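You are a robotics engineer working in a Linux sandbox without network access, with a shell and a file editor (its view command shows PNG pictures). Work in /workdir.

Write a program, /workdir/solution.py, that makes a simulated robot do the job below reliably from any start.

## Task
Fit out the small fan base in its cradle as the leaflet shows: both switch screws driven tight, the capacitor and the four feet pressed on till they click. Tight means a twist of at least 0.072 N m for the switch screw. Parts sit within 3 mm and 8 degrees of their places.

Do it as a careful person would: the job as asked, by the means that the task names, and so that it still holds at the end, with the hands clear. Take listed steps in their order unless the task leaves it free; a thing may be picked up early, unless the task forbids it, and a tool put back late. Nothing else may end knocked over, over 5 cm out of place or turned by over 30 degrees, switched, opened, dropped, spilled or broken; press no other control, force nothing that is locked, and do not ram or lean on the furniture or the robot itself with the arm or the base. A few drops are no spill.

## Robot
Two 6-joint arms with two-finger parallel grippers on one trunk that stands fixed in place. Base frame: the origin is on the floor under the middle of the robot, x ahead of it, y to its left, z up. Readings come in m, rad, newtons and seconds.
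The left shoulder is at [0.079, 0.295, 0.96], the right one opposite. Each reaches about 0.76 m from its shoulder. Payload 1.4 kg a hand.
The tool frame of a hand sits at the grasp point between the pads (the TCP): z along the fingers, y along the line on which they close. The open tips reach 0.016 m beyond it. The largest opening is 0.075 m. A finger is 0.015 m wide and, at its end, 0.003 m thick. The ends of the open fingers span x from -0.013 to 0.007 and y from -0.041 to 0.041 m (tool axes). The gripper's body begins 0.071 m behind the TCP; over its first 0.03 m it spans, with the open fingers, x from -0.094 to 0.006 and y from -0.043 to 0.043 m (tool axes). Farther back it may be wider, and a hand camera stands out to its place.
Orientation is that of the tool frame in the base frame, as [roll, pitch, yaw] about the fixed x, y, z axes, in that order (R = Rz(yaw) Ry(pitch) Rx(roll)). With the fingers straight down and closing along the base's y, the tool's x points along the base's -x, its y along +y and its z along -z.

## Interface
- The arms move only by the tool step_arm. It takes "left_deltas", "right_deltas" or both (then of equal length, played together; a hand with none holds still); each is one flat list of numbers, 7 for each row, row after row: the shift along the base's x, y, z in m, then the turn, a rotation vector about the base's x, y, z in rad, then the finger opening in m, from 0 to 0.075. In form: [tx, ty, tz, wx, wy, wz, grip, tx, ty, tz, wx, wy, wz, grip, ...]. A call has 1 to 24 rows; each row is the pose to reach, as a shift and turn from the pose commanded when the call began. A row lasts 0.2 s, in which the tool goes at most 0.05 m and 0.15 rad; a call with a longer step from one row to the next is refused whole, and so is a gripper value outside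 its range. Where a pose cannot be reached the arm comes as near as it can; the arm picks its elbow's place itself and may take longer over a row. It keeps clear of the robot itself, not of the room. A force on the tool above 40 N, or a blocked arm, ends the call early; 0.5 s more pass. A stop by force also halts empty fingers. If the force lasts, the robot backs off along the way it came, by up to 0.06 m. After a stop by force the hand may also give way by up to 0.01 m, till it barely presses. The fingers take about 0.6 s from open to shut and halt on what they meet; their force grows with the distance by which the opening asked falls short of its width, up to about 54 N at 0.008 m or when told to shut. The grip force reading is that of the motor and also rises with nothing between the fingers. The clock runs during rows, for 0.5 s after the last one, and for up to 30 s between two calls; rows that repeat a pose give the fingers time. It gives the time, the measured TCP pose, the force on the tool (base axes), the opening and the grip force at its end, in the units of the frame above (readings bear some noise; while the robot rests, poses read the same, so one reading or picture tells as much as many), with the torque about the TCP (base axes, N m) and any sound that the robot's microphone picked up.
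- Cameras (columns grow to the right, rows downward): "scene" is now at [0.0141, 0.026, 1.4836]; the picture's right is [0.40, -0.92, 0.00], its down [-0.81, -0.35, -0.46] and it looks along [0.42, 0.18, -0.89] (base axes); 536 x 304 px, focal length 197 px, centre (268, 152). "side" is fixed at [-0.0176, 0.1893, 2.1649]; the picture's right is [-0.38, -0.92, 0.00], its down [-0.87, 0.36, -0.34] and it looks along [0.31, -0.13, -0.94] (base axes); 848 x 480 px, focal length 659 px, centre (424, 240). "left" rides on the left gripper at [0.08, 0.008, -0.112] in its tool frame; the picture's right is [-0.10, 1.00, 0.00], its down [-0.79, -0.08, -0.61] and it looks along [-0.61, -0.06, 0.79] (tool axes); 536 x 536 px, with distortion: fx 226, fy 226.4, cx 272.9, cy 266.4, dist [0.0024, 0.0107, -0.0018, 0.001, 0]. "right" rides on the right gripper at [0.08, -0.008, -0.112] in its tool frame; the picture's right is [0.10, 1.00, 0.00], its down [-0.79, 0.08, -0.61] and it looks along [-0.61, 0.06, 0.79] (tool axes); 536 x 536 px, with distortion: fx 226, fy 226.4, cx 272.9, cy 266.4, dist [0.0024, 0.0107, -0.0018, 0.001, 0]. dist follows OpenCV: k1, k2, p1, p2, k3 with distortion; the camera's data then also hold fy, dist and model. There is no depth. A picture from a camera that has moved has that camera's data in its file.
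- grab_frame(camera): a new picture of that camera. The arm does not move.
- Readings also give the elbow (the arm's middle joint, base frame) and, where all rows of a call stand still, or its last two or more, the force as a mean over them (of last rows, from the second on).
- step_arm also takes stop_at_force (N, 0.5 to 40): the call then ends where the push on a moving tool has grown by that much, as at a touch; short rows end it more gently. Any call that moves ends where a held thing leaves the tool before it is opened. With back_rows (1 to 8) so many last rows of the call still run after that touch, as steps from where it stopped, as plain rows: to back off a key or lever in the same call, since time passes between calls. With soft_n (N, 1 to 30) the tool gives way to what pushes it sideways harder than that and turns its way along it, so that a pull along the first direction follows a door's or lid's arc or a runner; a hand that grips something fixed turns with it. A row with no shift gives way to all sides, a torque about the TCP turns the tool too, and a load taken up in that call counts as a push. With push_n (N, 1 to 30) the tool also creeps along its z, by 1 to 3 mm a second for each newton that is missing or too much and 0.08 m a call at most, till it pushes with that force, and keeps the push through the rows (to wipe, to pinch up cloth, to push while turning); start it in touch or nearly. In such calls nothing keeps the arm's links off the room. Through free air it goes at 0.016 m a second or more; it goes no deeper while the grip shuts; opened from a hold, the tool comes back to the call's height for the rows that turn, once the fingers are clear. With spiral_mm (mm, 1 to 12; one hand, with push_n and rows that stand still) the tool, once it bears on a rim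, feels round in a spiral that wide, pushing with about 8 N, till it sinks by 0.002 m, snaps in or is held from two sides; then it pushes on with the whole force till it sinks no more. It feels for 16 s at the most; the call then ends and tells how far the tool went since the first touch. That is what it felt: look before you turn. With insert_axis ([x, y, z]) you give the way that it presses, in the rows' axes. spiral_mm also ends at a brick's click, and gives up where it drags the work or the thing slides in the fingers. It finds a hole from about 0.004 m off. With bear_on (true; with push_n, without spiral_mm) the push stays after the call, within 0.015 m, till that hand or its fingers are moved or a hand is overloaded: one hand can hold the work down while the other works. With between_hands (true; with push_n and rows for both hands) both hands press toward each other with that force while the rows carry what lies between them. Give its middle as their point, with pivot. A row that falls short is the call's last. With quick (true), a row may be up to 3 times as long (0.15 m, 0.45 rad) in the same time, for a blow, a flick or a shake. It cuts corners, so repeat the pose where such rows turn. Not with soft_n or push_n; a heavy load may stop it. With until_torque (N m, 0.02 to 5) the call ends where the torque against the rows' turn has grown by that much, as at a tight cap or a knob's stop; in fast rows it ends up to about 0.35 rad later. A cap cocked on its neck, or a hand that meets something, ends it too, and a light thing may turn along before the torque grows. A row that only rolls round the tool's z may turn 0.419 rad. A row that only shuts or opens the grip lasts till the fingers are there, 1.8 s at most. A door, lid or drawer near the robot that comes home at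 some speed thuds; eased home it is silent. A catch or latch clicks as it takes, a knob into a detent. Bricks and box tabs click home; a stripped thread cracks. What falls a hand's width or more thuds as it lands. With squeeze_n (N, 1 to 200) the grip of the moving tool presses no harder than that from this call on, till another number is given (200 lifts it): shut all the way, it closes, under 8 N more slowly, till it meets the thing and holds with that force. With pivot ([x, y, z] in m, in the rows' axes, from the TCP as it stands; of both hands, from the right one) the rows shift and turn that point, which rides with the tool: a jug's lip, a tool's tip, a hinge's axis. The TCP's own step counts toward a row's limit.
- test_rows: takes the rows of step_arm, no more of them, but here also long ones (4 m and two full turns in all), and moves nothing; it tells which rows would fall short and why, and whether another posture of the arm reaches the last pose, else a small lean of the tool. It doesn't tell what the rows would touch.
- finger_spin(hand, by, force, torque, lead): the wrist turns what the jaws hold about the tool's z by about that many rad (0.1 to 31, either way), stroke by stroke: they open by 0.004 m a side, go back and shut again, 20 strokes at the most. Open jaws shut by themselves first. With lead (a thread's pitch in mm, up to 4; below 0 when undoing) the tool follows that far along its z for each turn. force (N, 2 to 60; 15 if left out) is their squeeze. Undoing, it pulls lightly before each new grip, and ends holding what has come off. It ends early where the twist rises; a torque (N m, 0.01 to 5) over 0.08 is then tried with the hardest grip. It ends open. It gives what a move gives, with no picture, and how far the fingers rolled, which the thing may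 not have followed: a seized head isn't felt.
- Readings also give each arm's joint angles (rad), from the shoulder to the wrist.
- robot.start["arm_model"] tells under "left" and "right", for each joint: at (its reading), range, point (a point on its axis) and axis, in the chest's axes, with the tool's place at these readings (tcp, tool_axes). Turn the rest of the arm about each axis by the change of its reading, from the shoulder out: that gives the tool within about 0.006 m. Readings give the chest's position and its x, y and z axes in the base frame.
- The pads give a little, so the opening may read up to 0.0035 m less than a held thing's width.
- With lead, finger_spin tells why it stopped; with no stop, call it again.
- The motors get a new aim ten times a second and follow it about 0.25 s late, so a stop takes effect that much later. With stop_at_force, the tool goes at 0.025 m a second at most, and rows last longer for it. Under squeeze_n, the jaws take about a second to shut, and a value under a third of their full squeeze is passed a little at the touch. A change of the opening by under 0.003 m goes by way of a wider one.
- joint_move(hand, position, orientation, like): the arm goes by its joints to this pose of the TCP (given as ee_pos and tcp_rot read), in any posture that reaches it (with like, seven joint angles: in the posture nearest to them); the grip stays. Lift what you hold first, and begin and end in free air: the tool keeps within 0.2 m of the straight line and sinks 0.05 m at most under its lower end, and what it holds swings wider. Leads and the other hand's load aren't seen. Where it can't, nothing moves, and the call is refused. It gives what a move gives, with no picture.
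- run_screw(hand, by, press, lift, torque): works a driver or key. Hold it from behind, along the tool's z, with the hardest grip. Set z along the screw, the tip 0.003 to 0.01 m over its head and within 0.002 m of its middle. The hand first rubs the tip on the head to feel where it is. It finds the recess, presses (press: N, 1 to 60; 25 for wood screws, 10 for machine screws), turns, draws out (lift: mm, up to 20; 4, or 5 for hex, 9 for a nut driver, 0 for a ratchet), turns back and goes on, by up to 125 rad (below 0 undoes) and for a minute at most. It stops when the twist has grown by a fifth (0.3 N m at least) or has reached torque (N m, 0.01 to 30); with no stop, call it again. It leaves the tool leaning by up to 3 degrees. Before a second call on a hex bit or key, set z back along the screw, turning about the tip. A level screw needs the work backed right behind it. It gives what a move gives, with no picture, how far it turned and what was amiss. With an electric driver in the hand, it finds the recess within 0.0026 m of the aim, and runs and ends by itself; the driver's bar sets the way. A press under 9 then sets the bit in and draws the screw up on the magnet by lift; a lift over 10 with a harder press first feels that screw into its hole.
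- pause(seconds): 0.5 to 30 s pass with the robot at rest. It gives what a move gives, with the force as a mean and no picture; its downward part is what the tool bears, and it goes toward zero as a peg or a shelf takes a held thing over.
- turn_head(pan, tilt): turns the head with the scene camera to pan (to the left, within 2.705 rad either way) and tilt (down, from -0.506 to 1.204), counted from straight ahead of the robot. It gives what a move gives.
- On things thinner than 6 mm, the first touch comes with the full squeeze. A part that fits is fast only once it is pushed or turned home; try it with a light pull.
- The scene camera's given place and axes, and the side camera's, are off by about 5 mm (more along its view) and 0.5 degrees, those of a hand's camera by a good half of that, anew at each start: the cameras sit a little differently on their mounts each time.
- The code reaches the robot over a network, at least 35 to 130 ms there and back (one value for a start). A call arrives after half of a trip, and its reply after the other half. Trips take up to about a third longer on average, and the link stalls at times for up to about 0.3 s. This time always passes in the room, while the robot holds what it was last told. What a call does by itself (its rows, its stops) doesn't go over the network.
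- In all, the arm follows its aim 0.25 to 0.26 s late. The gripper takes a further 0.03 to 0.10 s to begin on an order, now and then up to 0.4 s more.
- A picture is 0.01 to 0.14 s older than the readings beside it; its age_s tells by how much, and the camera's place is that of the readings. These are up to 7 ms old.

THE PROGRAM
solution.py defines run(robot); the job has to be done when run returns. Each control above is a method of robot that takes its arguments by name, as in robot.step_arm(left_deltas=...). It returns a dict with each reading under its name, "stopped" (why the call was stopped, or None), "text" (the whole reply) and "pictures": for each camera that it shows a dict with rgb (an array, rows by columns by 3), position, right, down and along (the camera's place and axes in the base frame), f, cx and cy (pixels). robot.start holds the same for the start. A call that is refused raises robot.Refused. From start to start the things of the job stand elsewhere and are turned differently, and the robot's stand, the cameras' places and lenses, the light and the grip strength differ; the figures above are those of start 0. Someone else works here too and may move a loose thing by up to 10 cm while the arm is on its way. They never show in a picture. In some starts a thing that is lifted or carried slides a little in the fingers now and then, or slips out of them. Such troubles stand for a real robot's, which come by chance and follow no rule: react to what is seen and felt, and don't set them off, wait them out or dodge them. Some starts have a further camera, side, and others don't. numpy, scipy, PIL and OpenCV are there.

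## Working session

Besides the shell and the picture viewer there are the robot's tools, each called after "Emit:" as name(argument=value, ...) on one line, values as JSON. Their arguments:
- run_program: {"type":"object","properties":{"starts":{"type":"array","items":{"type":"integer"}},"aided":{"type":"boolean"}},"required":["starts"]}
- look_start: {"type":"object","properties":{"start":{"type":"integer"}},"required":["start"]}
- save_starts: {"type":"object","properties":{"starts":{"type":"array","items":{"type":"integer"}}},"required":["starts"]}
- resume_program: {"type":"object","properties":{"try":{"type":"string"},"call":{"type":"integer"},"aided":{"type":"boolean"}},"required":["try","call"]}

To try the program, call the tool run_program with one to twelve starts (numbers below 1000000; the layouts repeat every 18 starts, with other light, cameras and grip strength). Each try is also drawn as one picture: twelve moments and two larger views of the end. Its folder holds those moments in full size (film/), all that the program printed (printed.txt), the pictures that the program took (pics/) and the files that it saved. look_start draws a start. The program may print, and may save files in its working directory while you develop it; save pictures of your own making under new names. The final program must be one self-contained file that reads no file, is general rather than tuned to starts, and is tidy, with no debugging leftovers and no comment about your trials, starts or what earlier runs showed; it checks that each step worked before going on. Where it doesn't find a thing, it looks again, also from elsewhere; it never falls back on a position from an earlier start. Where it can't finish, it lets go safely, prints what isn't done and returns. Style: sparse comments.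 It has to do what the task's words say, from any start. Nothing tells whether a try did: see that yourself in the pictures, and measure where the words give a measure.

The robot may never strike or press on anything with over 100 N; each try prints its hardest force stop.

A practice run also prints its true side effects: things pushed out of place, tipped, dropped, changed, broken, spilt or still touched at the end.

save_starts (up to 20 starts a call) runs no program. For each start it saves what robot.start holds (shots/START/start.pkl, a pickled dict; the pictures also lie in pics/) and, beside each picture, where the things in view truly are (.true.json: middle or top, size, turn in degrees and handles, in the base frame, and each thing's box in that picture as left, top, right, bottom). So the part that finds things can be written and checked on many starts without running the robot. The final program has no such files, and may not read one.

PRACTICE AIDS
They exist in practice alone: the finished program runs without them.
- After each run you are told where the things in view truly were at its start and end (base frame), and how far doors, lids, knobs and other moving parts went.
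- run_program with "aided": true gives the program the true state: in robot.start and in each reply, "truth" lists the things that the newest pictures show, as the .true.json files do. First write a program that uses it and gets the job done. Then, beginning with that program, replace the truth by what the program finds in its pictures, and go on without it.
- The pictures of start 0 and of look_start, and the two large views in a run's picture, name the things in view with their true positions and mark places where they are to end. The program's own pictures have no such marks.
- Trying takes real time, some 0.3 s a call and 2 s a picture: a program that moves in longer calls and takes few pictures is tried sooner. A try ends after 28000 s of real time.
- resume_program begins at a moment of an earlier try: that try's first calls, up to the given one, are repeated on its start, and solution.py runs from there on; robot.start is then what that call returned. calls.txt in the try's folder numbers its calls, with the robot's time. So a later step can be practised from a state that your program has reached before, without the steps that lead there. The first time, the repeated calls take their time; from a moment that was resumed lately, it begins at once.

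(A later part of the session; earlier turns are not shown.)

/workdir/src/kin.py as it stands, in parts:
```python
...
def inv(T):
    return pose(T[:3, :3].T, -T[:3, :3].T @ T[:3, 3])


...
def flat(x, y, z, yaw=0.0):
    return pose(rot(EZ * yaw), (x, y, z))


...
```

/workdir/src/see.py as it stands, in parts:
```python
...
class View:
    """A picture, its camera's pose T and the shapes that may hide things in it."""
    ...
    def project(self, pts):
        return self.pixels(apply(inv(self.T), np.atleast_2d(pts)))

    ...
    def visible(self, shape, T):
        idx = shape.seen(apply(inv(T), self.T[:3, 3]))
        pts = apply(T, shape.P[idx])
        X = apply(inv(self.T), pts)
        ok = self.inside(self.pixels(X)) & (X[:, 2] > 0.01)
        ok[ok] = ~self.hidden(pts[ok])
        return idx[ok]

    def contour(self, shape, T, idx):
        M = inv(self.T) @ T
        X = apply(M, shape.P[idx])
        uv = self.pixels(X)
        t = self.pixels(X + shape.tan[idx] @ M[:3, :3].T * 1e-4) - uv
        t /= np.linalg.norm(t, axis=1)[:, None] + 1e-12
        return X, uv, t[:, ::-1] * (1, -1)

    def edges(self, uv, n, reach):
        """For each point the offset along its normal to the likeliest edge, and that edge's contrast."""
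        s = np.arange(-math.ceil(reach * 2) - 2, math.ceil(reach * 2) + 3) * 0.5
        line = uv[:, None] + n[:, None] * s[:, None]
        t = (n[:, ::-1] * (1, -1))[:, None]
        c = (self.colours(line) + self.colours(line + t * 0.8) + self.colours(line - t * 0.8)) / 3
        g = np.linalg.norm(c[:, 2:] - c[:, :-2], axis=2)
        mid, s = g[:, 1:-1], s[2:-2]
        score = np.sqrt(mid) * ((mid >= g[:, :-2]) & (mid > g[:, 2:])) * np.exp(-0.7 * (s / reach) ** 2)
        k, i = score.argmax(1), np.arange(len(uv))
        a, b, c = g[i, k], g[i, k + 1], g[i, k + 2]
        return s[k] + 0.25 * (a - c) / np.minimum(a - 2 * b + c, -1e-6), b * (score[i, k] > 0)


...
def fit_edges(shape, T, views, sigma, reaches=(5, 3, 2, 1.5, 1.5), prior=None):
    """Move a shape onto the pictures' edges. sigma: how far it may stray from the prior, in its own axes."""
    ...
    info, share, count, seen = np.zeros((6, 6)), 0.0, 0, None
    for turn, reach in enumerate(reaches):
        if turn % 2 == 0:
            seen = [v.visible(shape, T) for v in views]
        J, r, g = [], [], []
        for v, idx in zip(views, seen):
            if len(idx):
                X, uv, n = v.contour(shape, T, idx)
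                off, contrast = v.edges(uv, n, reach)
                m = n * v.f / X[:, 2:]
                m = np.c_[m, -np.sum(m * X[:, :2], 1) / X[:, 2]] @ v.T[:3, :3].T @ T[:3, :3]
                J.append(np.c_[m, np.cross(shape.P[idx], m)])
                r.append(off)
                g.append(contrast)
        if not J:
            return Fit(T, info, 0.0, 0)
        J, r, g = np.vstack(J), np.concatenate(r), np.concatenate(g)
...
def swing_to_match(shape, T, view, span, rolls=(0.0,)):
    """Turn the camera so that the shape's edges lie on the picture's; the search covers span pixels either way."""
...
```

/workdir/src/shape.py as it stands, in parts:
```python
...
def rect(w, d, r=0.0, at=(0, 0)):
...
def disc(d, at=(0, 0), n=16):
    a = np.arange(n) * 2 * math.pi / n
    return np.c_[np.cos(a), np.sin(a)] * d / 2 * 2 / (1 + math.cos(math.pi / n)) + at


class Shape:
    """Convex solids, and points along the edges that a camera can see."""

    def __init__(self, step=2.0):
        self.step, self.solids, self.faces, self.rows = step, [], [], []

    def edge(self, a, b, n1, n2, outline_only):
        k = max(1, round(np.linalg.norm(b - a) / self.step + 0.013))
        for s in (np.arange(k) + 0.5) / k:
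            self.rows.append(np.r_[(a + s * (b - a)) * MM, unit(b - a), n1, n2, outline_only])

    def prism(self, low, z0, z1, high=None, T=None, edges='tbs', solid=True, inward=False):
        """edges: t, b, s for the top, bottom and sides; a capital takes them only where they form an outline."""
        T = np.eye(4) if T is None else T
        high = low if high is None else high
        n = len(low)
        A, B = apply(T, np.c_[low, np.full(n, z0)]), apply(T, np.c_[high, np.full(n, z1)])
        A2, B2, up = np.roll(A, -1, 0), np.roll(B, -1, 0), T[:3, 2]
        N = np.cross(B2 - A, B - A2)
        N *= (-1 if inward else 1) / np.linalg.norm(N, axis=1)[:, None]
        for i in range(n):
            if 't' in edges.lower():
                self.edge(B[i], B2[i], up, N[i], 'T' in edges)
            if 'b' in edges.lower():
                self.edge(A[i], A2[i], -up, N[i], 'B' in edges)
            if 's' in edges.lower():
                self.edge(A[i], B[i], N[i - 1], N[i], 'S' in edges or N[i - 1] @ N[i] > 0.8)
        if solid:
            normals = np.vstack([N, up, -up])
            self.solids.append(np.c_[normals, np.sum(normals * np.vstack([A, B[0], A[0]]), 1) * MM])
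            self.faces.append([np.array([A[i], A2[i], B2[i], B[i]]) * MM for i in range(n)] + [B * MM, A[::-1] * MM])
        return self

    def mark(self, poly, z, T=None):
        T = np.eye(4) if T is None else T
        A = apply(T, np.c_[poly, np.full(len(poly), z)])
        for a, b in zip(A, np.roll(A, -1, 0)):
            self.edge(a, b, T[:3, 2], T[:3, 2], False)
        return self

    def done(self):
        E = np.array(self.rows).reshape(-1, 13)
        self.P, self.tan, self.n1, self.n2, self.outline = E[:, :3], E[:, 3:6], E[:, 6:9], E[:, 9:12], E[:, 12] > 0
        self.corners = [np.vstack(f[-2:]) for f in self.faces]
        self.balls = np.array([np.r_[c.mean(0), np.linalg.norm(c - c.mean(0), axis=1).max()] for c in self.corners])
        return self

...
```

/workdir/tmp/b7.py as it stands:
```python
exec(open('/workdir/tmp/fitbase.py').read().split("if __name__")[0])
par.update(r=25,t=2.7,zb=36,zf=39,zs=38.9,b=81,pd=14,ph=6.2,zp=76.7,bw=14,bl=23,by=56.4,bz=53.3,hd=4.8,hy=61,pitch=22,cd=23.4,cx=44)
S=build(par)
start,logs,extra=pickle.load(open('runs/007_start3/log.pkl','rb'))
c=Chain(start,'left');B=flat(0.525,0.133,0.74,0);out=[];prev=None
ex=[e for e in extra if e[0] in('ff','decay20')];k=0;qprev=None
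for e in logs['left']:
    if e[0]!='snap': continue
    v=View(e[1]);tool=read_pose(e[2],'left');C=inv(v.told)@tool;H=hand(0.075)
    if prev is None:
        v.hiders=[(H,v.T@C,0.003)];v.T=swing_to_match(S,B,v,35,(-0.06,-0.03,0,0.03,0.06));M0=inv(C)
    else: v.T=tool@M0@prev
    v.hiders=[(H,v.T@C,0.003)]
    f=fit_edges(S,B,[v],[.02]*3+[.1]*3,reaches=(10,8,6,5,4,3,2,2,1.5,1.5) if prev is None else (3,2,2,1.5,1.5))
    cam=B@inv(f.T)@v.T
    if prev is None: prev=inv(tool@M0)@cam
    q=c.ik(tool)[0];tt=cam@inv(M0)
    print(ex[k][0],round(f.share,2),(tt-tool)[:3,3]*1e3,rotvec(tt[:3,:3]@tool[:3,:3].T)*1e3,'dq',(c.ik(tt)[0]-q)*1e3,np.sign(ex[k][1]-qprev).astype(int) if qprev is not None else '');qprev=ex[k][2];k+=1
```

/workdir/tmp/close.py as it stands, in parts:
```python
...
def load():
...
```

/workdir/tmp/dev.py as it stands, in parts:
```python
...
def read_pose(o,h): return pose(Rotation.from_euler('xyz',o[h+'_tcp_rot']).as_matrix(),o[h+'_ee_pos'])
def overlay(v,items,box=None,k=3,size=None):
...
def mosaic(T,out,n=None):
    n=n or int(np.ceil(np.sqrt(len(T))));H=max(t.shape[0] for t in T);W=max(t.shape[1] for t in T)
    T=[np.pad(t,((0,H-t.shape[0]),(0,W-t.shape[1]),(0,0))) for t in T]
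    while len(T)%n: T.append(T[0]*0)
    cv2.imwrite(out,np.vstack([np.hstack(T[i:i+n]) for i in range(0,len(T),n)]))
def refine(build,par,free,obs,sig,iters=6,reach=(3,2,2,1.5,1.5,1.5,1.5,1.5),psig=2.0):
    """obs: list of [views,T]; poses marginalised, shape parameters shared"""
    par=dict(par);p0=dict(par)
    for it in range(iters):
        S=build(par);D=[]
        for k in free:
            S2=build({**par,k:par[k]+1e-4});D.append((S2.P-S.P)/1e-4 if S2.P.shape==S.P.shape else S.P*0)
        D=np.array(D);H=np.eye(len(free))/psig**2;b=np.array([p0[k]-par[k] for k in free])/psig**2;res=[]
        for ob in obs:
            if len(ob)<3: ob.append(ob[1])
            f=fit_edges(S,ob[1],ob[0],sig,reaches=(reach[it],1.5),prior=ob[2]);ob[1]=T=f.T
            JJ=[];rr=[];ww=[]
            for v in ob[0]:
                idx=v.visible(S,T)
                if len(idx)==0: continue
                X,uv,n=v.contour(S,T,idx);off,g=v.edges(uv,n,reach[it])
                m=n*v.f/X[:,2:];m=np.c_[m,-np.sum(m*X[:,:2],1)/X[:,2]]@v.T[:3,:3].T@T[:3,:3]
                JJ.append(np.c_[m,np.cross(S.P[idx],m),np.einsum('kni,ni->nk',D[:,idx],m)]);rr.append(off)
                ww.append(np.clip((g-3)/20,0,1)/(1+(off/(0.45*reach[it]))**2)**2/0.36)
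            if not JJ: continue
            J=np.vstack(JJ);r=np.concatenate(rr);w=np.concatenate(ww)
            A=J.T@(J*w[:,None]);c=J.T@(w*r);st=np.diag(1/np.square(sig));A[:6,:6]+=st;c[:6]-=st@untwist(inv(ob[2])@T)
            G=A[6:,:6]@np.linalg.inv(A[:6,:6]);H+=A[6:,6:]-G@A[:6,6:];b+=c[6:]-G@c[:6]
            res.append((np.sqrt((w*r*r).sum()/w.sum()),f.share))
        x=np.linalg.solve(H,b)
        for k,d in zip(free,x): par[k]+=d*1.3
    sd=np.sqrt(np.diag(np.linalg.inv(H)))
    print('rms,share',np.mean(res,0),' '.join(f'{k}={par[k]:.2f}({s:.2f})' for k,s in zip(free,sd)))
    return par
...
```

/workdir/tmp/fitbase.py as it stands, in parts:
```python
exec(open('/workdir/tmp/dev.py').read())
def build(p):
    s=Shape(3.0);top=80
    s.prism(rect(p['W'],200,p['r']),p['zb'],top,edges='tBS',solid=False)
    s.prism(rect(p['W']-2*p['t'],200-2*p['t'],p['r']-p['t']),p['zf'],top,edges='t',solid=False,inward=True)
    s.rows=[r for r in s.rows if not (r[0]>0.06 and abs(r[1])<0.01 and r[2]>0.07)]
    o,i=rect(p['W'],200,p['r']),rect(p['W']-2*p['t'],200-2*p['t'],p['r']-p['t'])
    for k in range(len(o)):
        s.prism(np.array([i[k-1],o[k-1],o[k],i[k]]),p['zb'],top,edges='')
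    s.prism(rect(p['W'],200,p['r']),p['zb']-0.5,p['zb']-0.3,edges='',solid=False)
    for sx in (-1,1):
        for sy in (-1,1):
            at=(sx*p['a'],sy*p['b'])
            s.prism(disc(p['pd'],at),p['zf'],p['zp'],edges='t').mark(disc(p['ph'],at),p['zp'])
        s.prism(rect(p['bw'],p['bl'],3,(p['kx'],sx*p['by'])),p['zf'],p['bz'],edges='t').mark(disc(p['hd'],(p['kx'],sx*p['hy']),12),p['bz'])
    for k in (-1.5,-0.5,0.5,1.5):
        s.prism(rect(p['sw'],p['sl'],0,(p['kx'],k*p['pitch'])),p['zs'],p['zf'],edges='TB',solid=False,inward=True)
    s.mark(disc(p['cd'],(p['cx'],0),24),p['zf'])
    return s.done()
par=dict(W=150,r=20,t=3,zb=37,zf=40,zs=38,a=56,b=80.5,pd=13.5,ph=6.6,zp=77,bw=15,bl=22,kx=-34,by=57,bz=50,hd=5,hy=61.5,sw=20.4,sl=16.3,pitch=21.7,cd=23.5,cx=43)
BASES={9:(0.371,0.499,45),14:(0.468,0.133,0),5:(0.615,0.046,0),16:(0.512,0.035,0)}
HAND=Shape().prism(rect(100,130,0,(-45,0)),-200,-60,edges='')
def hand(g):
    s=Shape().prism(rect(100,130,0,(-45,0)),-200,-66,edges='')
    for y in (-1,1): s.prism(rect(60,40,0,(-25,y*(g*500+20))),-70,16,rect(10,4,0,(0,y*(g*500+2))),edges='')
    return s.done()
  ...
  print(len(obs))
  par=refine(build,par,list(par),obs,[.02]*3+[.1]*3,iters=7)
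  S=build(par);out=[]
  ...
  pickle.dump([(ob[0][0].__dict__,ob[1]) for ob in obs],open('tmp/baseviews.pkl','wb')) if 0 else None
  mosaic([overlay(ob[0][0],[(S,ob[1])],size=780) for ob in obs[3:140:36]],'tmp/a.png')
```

```bash
cd /workdir && python - <<'E'
s=open('src/shape.py').read()
s=s.replace("""    def __init__(self, step=2.0):
        self.step, self.solids, self.faces, self.rows = step, [], [], []
""","""    def __init__(self, step=2.0, tone=None):
        self.step, self.tone, self.solids, self.faces, self.rows = step, tone, [], [], []
""")
s=s.replace("""            if 't' in edges.lower():
                self.edge(B[i], B2[i], up, N[i], 'T' in edges)
            if 'b' in edges.lower():
                self.edge(A[i], A2[i], -up, N[i], 'B' in edges)
""","""            if 't' in edges.lower():
                self.edge(*(B[i], B2[i])[::-1 if inward else 1], up, N[i], 'T' in edges)
            if 'b' in edges.lower():
                self.edge(*(A2[i], A[i])[::-1 if inward else 1], -up, N[i], 'B' in edges)
""")
s=s.replace("self.edge(a, b, T[:3, 2], T[:3, 2], False)","self.edge(b, a, T[:3, 2], T[:3, 2], False)")
s=s.replace("""    def edge(self, a, b, n1, n2, outline_only):
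""","""    def edge(self, a, b, n1, n2, outline_only):
        \"\"\"The face with the normal n1 lies to the left of the way from a to b.\"\"\"
""")
open('src/shape.py','w').write(s)
s=open('src/see.py').read()
s=s.replace("""        t /= np.linalg.norm(t, axis=1)[:, None] + 1e-12
        return X, uv, t[:, ::-1] * (1, -1)

    def edges(self, uv, n, reach):
""","""        t /= np.linalg.norm(t, axis=1)[:, None] + 1e-12
        facing = np.sum(X * (shape.n1[idx] @ M[:3, :3].T), 1) < 0
        return X, uv, t[:, ::-1] * (-1, 1) * np.where(facing, 1, -1)[:, None]

    def edges(self, uv, n, reach, tone=None):
""")
s=s.replace("""        g = np.linalg.norm(c[:, 2:] - c[:, :-2], axis=2)
        mid, s = g[:, 1:-1], s[2:-2]
        score = np.sqrt(mid) * ((mid >= g[:, :-2]) & (mid > g[:, 2:])) * np.exp(-0.7 * (s / reach) ** 2)
""","""        fall = c[:, :-2] - c[:, 2:]
        g = np.linalg.norm(fall, axis=2)
        mid, s = g[:, 1:-1], s[2:-2]
        score = np.sqrt(mid) * ((mid >= g[:, :-2]) & (mid > g[:, 2:])) * np.exp(-0.7 * (s / reach) ** 2)
        if tone is not None:
            score *= fall[:, 1:-1] @ tone > 0
""")
s=s.replace("off, contrast = v.edges(uv, n, reach)","off, contrast = v.edges(uv, n, reach, shape.tone)")
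open('src/see.py','w').write(s)
s=open('tmp/dev.py').read()
s=s.replace("v.edges(uv,n,reach[it])","v.edges(uv,n,reach[it],S.tone)")
open('tmp/dev.py','w').write(s)
s=open('tmp/fitbase.py').read()
a=s.index('def build');b=s.index('BASES=')
s=s[:a]+'''def build(p):
    s=Shape(3.0,np.array([-1,0.5,0.5]));top=80
    o,i=rect(p['W'],200,p['r']),rect(p['W']-2*p['t'],200-2*p['t'],p['r']-p['t'])
    s.prism(o,p['zb'],top,edges='tBS',solid=False).prism(i,p['zf'],top,edges='t',solid=False,inward=True)
    s.rows=[r for r in s.rows if not (r[0]>0.06 and abs(r[1])<0.01 and r[2]>0.07) and r[2]>0.06]
    for k in range(len(o)):
        s.prism(np.array([i[k-1],o[k-1],o[k],i[k]]),p['zb'],top,edges='')
    s.step=2
    for sy in (-1,1):
        for sx in (-1,1):
            at=(sx*p['a'],sy*p['b'])
            s.prism(disc(p['pd'],at),p['zf'],p['zp'],edges='t').mark(disc(p['ph'],at,12),p['zp'])
        s.prism(rect(p['bw'],p['bl'],p['br'],(p['kx'],sy*p['by'])),p['zf'],p['bz'],edges='t').mark(disc(p['hd'],(p['kx'],sy*p['hy']),12),p['bz'])
        for k in 'ctws':
            at=(p[k+'px'],p[k+'py']+sy*p[k+'pl'])
            s.prism(disc(p[k+'pd'],at,8),p['zf'],p[k+'pz'],edges='t')
    for k in (-1.5,-0.5,0.5,1.5):
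        s.mark(rect(p['sw'],p['sl'],0,(p['kx'],k*p['pitch'])),p['zf'])
    s.mark(disc(p['cd'],(p['cx'],0),24),p['zf'])
    return s.done()
par=dict(W=150,r=25,t=2.7,zb=36,zf=39,a=56,b=81,pd=14,ph=6.2,zp=76.7,bw=14,bl=23,br=2,kx=-34,by=56.4,bz=53.3,hd=4.8,hy=61,sw=20.4,sl=16.3,pitch=22,cd=23.4,cx=44,
 cpx=18,cpy=-47,cpl=27,cpd=4,cpz=47,tpx=6,tpy=8,tpl=8,tpd=4,tpz=47,wpx=18,wpy=55,wpl=12,wpd=5,wpz=49,spx=-34,spy=0,spl=50.5,spd=4,spz=59)
'''+s[b:]
s=s.replace("14:(0.468,0.133,0)","14:(0.465,0.140,0)").replace("[(S,ob[1])],size=780) for ob in obs[3:140:36]","[(S,ob[1])],size=780) for ob in obs[3:140:72]").replace("par=refine(build,par,list(par),obs,[.02]*3+[.1]*3,iters=7)","par=refine(build,par,[k for k in par if k!='zb'],obs,[.02]*3+[.1]*3,iters=6)")
open('tmp/fitbase.py','w').write(s)
E
time python tmp/fitbase.py
```

```text
0.69 0.75 0.77 0.77 0.68 0.87 0.81 0.85 0.88 0.86 0.82 0.77 0.74 0.87 0.86 0.74 0.77 0.72 0.87 0.77 0.81 0.86 0.82 0.89 0.73 0.77 0.72 0.73 0.71 0.78 0.8 0.74 0.82 0.79 0.82 0.74 0.52 0.78 0.89 0.81 0.76 0.72 0.79 0.73 0.77 0.81 0.77 0.79 0.82 0.76 0.78 0.7 0.83 0.69 0.72 0.83 0.87 0.91 0.75 0.74 0.79 0.81 0.79 0.37 0.77 0.78 0.79 0.74 0.68 0.77 0.77 0.88 0.68 0.68 0.71 0.63 0.66 0.82 0.68 0.77 0.68 0.72 0.75 0.7 0.75 0.68 0.29 0.75 0.69 0.67 0.69 0.77 0.7 0.62 0.72 0.71 0.68 0.78 0.71 0.77 0.68 0.69 0.63 0.77 0.63 0.7 0.65 0.73 0.68 0.68 0.75 0.72 0.79 0.75 0.73 0.36 0.69 0.7 0.69 0.63 0.61 0.71 0.71 0.71 0.66 0.69 0.7 0.75 0.77 0.69 0.71 0.23 0.7 0.69 0.68 0.71 0.68 0.67 0.66 0.76 0.7 0.68 0.65 0.67 0.67 0.71 0.68 0.65 0.7 0.67 0.7 0.69 0.71 0.73 0.73 0.67 0.68 0.68 0.65 0.72 0.68 0.66 0.8 0.69 0.61 0.6 0.65 0.63 0.62 0.71 0.64 0.7 0.59 0.54 0.53 0.61 0.6 0.62 0.51 0.61 0.55 0.59 0.56 0.63 0.65 0.66 184
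rms,share [0.22 0.75] W=149.98(0.02) r=24.58(0.02) t=2.71(0.00) zf=38.98(0.01) a=55.92(0.01) b=80.92(0.01) pd=13.96(0.01) ph=6.30(0.01) zp=76.74(0.01) bw=14.09(0.02) bl=23.17(0.02) br=3.33(0.04) kx=-33.95(0.01) by=56.38(0.01) bz=53.38(0.01) hd=4.85(0.02) hy=60.92(0.01) sw=20.32(0.01) sl=16.24(0.01) pitch=21.95(0.00) cd=23.33(0.02) cx=44.04(0.02) cpx=18.02(0.06) cpy=-46.29(0.04) cpl=26.93(0.04) cpd=3.28(0.07) cpz=47.14(0.07) tpx=6.03(0.05) tpy=8.61(0.03) tpl=8.01(0.03) tpd=3.00(0.07) tpz=48.12(0.07) wpx=17.97(0.05) wpy=55.28(0.03) wpl=11.66(0.03) wpd=4.23(0.05) wpz=51.19(0.06) spx=-33.90(0.03) spy=0.01(0.03) spl=50.46(0.02) spd=4.14(0.04) spz=61.20(0.04)
[0.74 0.77 0.79 0.8  0.71 0.89 0.84 0.88 0.9  0.86 0.86 0.8  0.78 0.89 0.89 0.8  0.79 0.75 0.9  0.8  0.82 0.87 0.84 0.92 0.76 0.79 0.75 0.77 0.75 0.79 0.81 0.8  0.88
 0.82 0.84 0.77 0.52 0.83 0.9  0.83 0.8  0.74 0.82 0.76 0.79 0.82 0.83 0.82 0.83 0.82 0.8  0.74 0.84 0.73 0.77 0.86 0.88 0.92 0.78 0.75 0.84 0.83 0.81 0.79 0.8  0.82
 0.81 0.78 0.72 0.8  0.81 0.9  0.72 0.72 0.75 0.68 0.7  0.84 0.72 0.81 0.72 0.76 0.77 0.72 0.77 0.72 0.77 0.71 0.69 0.7  0.8  0.71 0.67 0.76 0.72 0.71 0.81 0.73 0.77
 0.71 0.71 0.66 0.79 0.68 0.71 0.68 0.75 0.72 0.71 0.77 0.73 0.81 0.76 0.74 0.35 0.72 0.72 0.71 0.67 0.64 0.74 0.74 0.74 0.71 0.72 0.73 0.78 0.81 0.73 0.75 0.73 0.74
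 0.73 0.73 0.7  0.68 0.69 0.78 0.71 0.72 0.68 0.7  0.69 0.74 0.7  0.68 0.73 0.69 0.71 0.71 0.73 0.76 0.75 0.69 0.69 0.71 0.69 0.75 0.69 0.68 0.81 0.7  0.64 0.64 0.7
 0.66 0.64 0.74 0.66 0.72 0.62 0.54 0.54 0.65 0.64 0.63 0.53 0.62 0.58 0.62 0.59 0.65 0.66 0.68]
real	1m34.696s
user	1m39.590s
sys	0m5.299s
```

View /workdir/tmp/a.png

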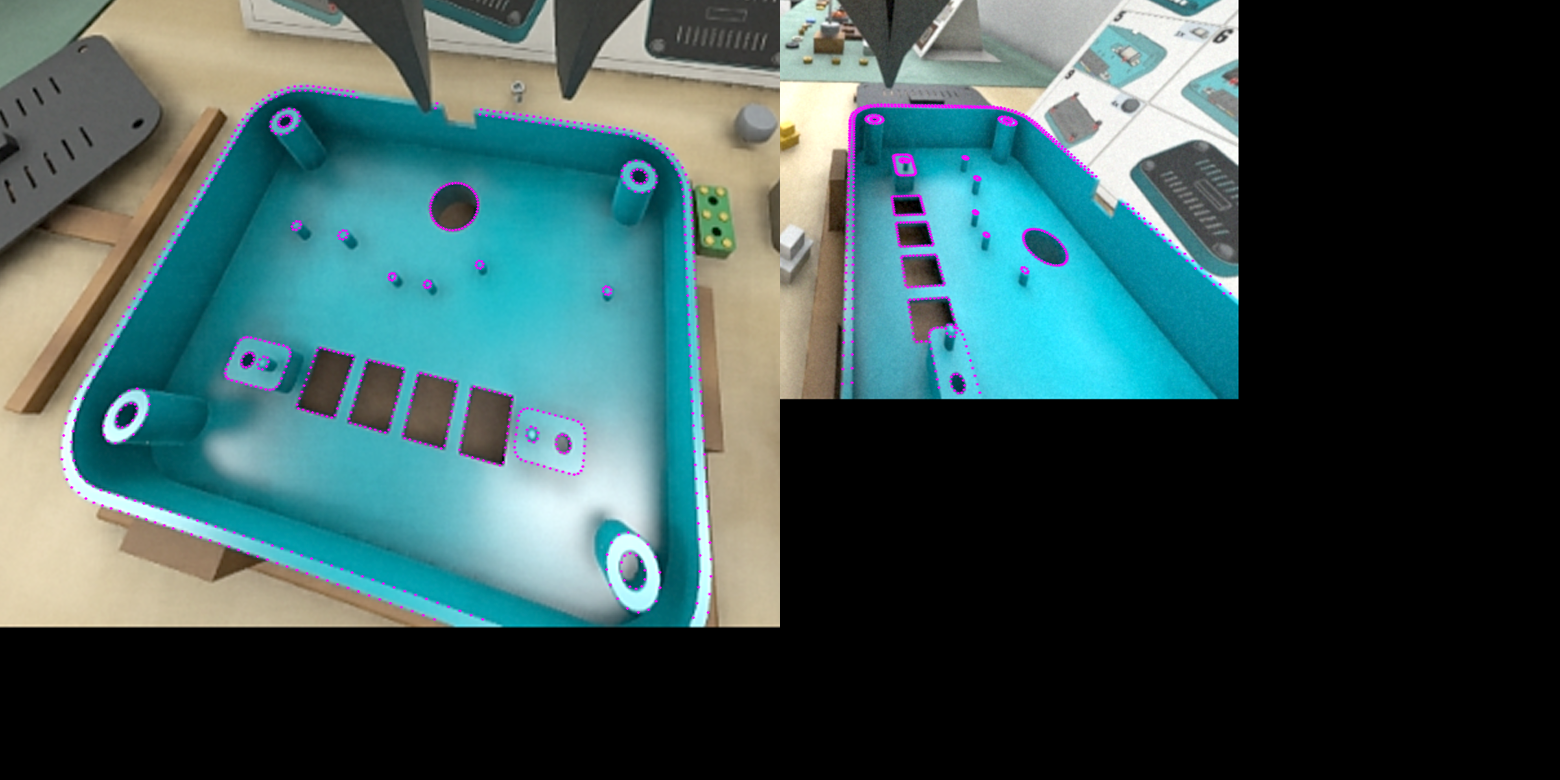

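```bash
cd /workdir && sed -i 's/np.array(\[-1,0.5,0.5\])/np.array([-0.8,1,1])/' tmp/fitbase.py && cat > tmp/pegs.py <<'E'
exec(open('/workdir/tmp/fitbase.py').read().split("if __name__")[0])
par.update(r=24.6,zp=76.75,bl=23.1,br=3.3,cpy=-46.3,tpy=8.6,wpy=55.2,spz=61.2,wpz=51,tpz=48)
S=build(par);views=[]
for st in (9,14):
    start,logs=pickle.load(open(f'runs/005_start{st}/log.pkl','rb'))
    x,y,a=BASES[st];B=flat(x,y,0.74,math.radians(a))
    for e in logs['left']:
        if e[0]!='snap': continue
        v=View(e[1]);tool=read_pose(e[2],'left');C=inv(v.told)@tool;H=hand(e[2]['left_finger_gap'])
        v.hiders=[(H,v.T@C,0.003)]
        v.T=swing_to_match(S,B,v,35,(-0.06,-0.03,0,0.03,0.06));v.hiders=[(H,v.T@C,0.003)]
        f=fit_edges(S,B,[v],[.02]*3+[.1]*3,reaches=(10,8,6,5,4,3,2,2,1.5,1.5))
        v.T=inv(f.T)@v.T;v.hiders=[(H,v.T@C,0.003),(S,np.eye(4),-0.0025)]
        if f.share>0.7: views.append(v)
print(len(views))
pickle.dump([(v.rgb,v.f,v.c,v.dist,v.T) for v in views],open('tmp/bviews.pkl','wb'))
def peg(p): return Shape(1).prism(disc(p['d'],(p['x'],p['y']),16),p['z0'],p['z']-p['c'],edges='ST').prism(disc(p['d'],(p['x'],p['y']),16),p['z']-p['c'],p['z'],disc(p['d2'],(p['x'],p['y']),16),edges='t').done()
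ims=[]
for x,y,d,z0,z in [(18,-73.3,4,39,47),(18,-19.3,4,39,47),(6,0.6,4,39,48),(6,16.6,4,39,48),(18,43.3,5,39,51),(18,67,5,39,51),(-34,50.5,4,53.3,61),(-34,-50.5,4,53.3,61)]:
    p=dict(x=x,y=y,d=d,d2=d-0.6,z0=z0,z=z,c=0.6)
    p=refine(peg,p,['x','y','d','d2','z'],[[views,np.eye(4)]],[1e-6]*6,iters=6,reach=(1.5,)*8)
    vs=sorted([v for v in views if len(v.visible(peg(p),np.eye(4)))>20],key=lambda v:-np.hypot(*(v.T[:2,3]-(x*MM,y*MM)))/np.linalg.norm(v.T[:3,3]-(x*MM,y*MM,0.05))**2)
    v=vs[0];uv=v.project([x*MM,y*MM,(z0+z)*MM/2])[0].astype(int)
    ims.append(overlay(v,[],box=[uv[0]-16,uv[1]-16,uv[0]+16,uv[1]+16],size=200))
mosaic(ims,'tmp/a.png',8)
E
python tmp/pegs.py
```

```text
72
rms,share [0.28 0.82] x=17.95(0.03) y=-74.00(0.02) d=3.80(0.04) d2=3.53(0.06) z=46.99(0.06)
rms,share [0.24 0.81] x=18.01(0.03) y=-20.08(0.02) d=3.96(0.04) d2=4.05(0.07) z=47.23(0.07)
rms,share [0.26 0.79] x=6.00(0.02) y=-0.14(0.02) d=3.89(0.03) d2=3.78(0.07) z=48.23(0.07)
rms,share [0.27 0.8 ] x=6.03(0.02) y=15.89(0.02) d=3.91(0.03) d2=3.50(0.07) z=48.27(0.07)
rms,share [0.27 0.78] x=18.00(0.02) y=42.88(0.02) d=4.78(0.03) d2=3.90(0.07) z=51.07(0.06)
rms,share [0.28 0.81] x=17.97(0.02) y=66.89(0.02) d=4.68(0.03) d2=4.37(0.06) z=51.04(0.05)
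rms,share [0.26 0.78] x=-33.98(0.02) y=50.39(0.02) d=3.87(0.03) d2=4.06(0.04) z=61.15(0.05)
rms,share [0.25 0.82] x=-33.95(0.02) y=-50.50(0.02) d=3.92(0.03) d2=4.08(0.04) z=61.13(0.05)
```

View /workdir/tmp/a.png

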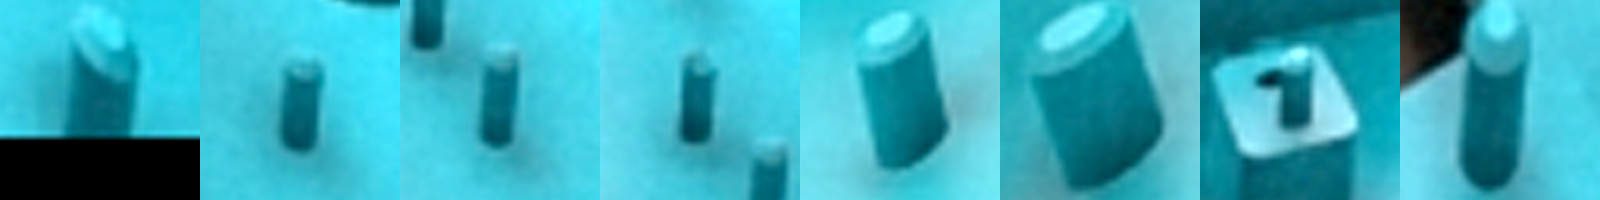

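```bash
cd /workdir
sed -i 's/^par.update.*/par.update(r=24.6,zp=76.75,bl=23.1,br=3.3,spz=61.2,wpz=51,tpz=48)/' tmp/b7.py && python tmp/b7.py
```

```text
ff 0.82 [13.48 -9.42  1.  ] [-13.12 -63.07   9.14] dq [ 12.42   7.21  -2.58 -65.67  20.46  15.1 ] 
ff 0.83 [13.6  -9.09  0.7 ] [-12.78 -66.1    7.6 ] dq [ 12.63   1.87   4.01 -70.06  16.56  15.99] [-1  1 -1  1  1  1]
ff 0.82 [14.04 -9.09  0.4 ] [ -8.84 -65.4   10.05] dq [ 13.25   7.91  -2.98 -66.54  23.79  16.17] [ 1 -1  1 -1 -1  1]
ff 0.82 [14.02 -9.57  0.27] [-14.07 -63.23   9.14] dq [ 11.97   8.49  -4.59 -65.34  18.04  16.18] [ 1 -1  1  1  1  1]
ff 0.83 [ 13.63 -11.2    0.92] [-13.1  -68.45   5.05] dq [ 16.74   3.95   0.39 -70.54  19.93  16.4 ] [-1  1  1 -1 -1  1]
ff 0.82 [ 12.56 -11.33   0.15] [-13.5  -62.56   5.01] dq [ 16.94   5.68   0.42 -66.89  17.1   17.41] [-1 -1 -1  1  1 -1]
ff 0.84 [ 12.78 -10.79   1.66] [-12.97 -65.55   5.36] dq [ 16.43   1.95   3.46 -69.11  17.49  16.68] [-1  1 -1 -1  1 -1]
ff 0.82 [13.49 -9.81  0.92] [-11.76 -64.09   7.77] dq [ 13.94   6.7   -2.68 -65.28  20.29  15.76] [ 1 -1  1  1  1  1]
ff 0.85 [ 13.34 -11.19   0.95] [-11.93 -68.38   7.03] dq [ 17.2    3.94   1.09 -70.3   22.08  18.07] [-1  1  1 -1 -1 -1]
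ff 0.82 [ 12.69 -11.89   1.58] [-13.79 -62.     2.88] dq [ 17.57   7.89  -5.63 -62.66  17.71  14.94] [-1 -1  1 -1  1  1]
decay20 0.84 [ 13.2  -10.74   0.76] [-10.85 -63.98   6.14] dq [ 16.38   7.03  -3.62 -64.13  20.46  16.8 ] [-1  1 -1  1  1 -1]
decay20 0.83 [13.73 -9.95  0.42] [-12.15 -66.2    9.91] dq [ 14.14   5.94  -1.5  -67.37  21.27  18.48] [ 1  1  1  1 -1 -1]
decay20 0.82 [ 13.34 -11.     0.39] [-10.58 -66.52   7.97] dq [ 17.27   6.03  -1.18 -67.8   22.83  19.05] [-1 -1 -1  1 -1  1]
decay20 0.83 [ 13.31 -10.77   0.85] [-13.46 -63.91   7.56] dq [ 15.31   7.45  -3.89 -64.84  19.44  17.41] [ 1 -1 -1 -1  1  1]
decay20 0.82 [ 13.35 -10.15   1.14] [-12.79 -65.81   6.77] dq [ 14.62   4.43   0.92 -68.83  19.66  15.54] [-1 -1 -1  1 -1  1]
decay20 0.83 [ 13.34 -10.7    0.95] [-11.98 -64.98   7.14] dq [ 15.74   6.71  -2.69 -66.39  21.06  16.63] [ 1  1  1 -1 -1  1]
decay20 0.82 [ 13.26 -10.75   0.81] [-13.03 -65.3    6.71] dq [ 15.78   5.6   -0.   -68.63  19.37  16.85] [-1 -1 -1  1  1 -1]
decay20 0.83 [13.67 -9.75  0.04] [-11.09 -64.8    9.29] dq [ 14.04   6.27  -1.61 -66.78  20.72  17.95] [ 1  1  1  1 -1  1]
decay20 0.83 [ 13.03 -10.88   0.53] [-11.95 -65.11   6.33] dq [ 16.51   4.86  -0.53 -66.62  19.79  17.7 ] [-1 -1 -1 -1  1 -1]
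decay20 0.82 [13.61 -9.83  0.4 ] [-11.47 -66.09   8.99] dq [ 14.05   5.74  -0.46 -68.25  22.27  16.82] [ 1 -1 -1 -1 -1  1]
```

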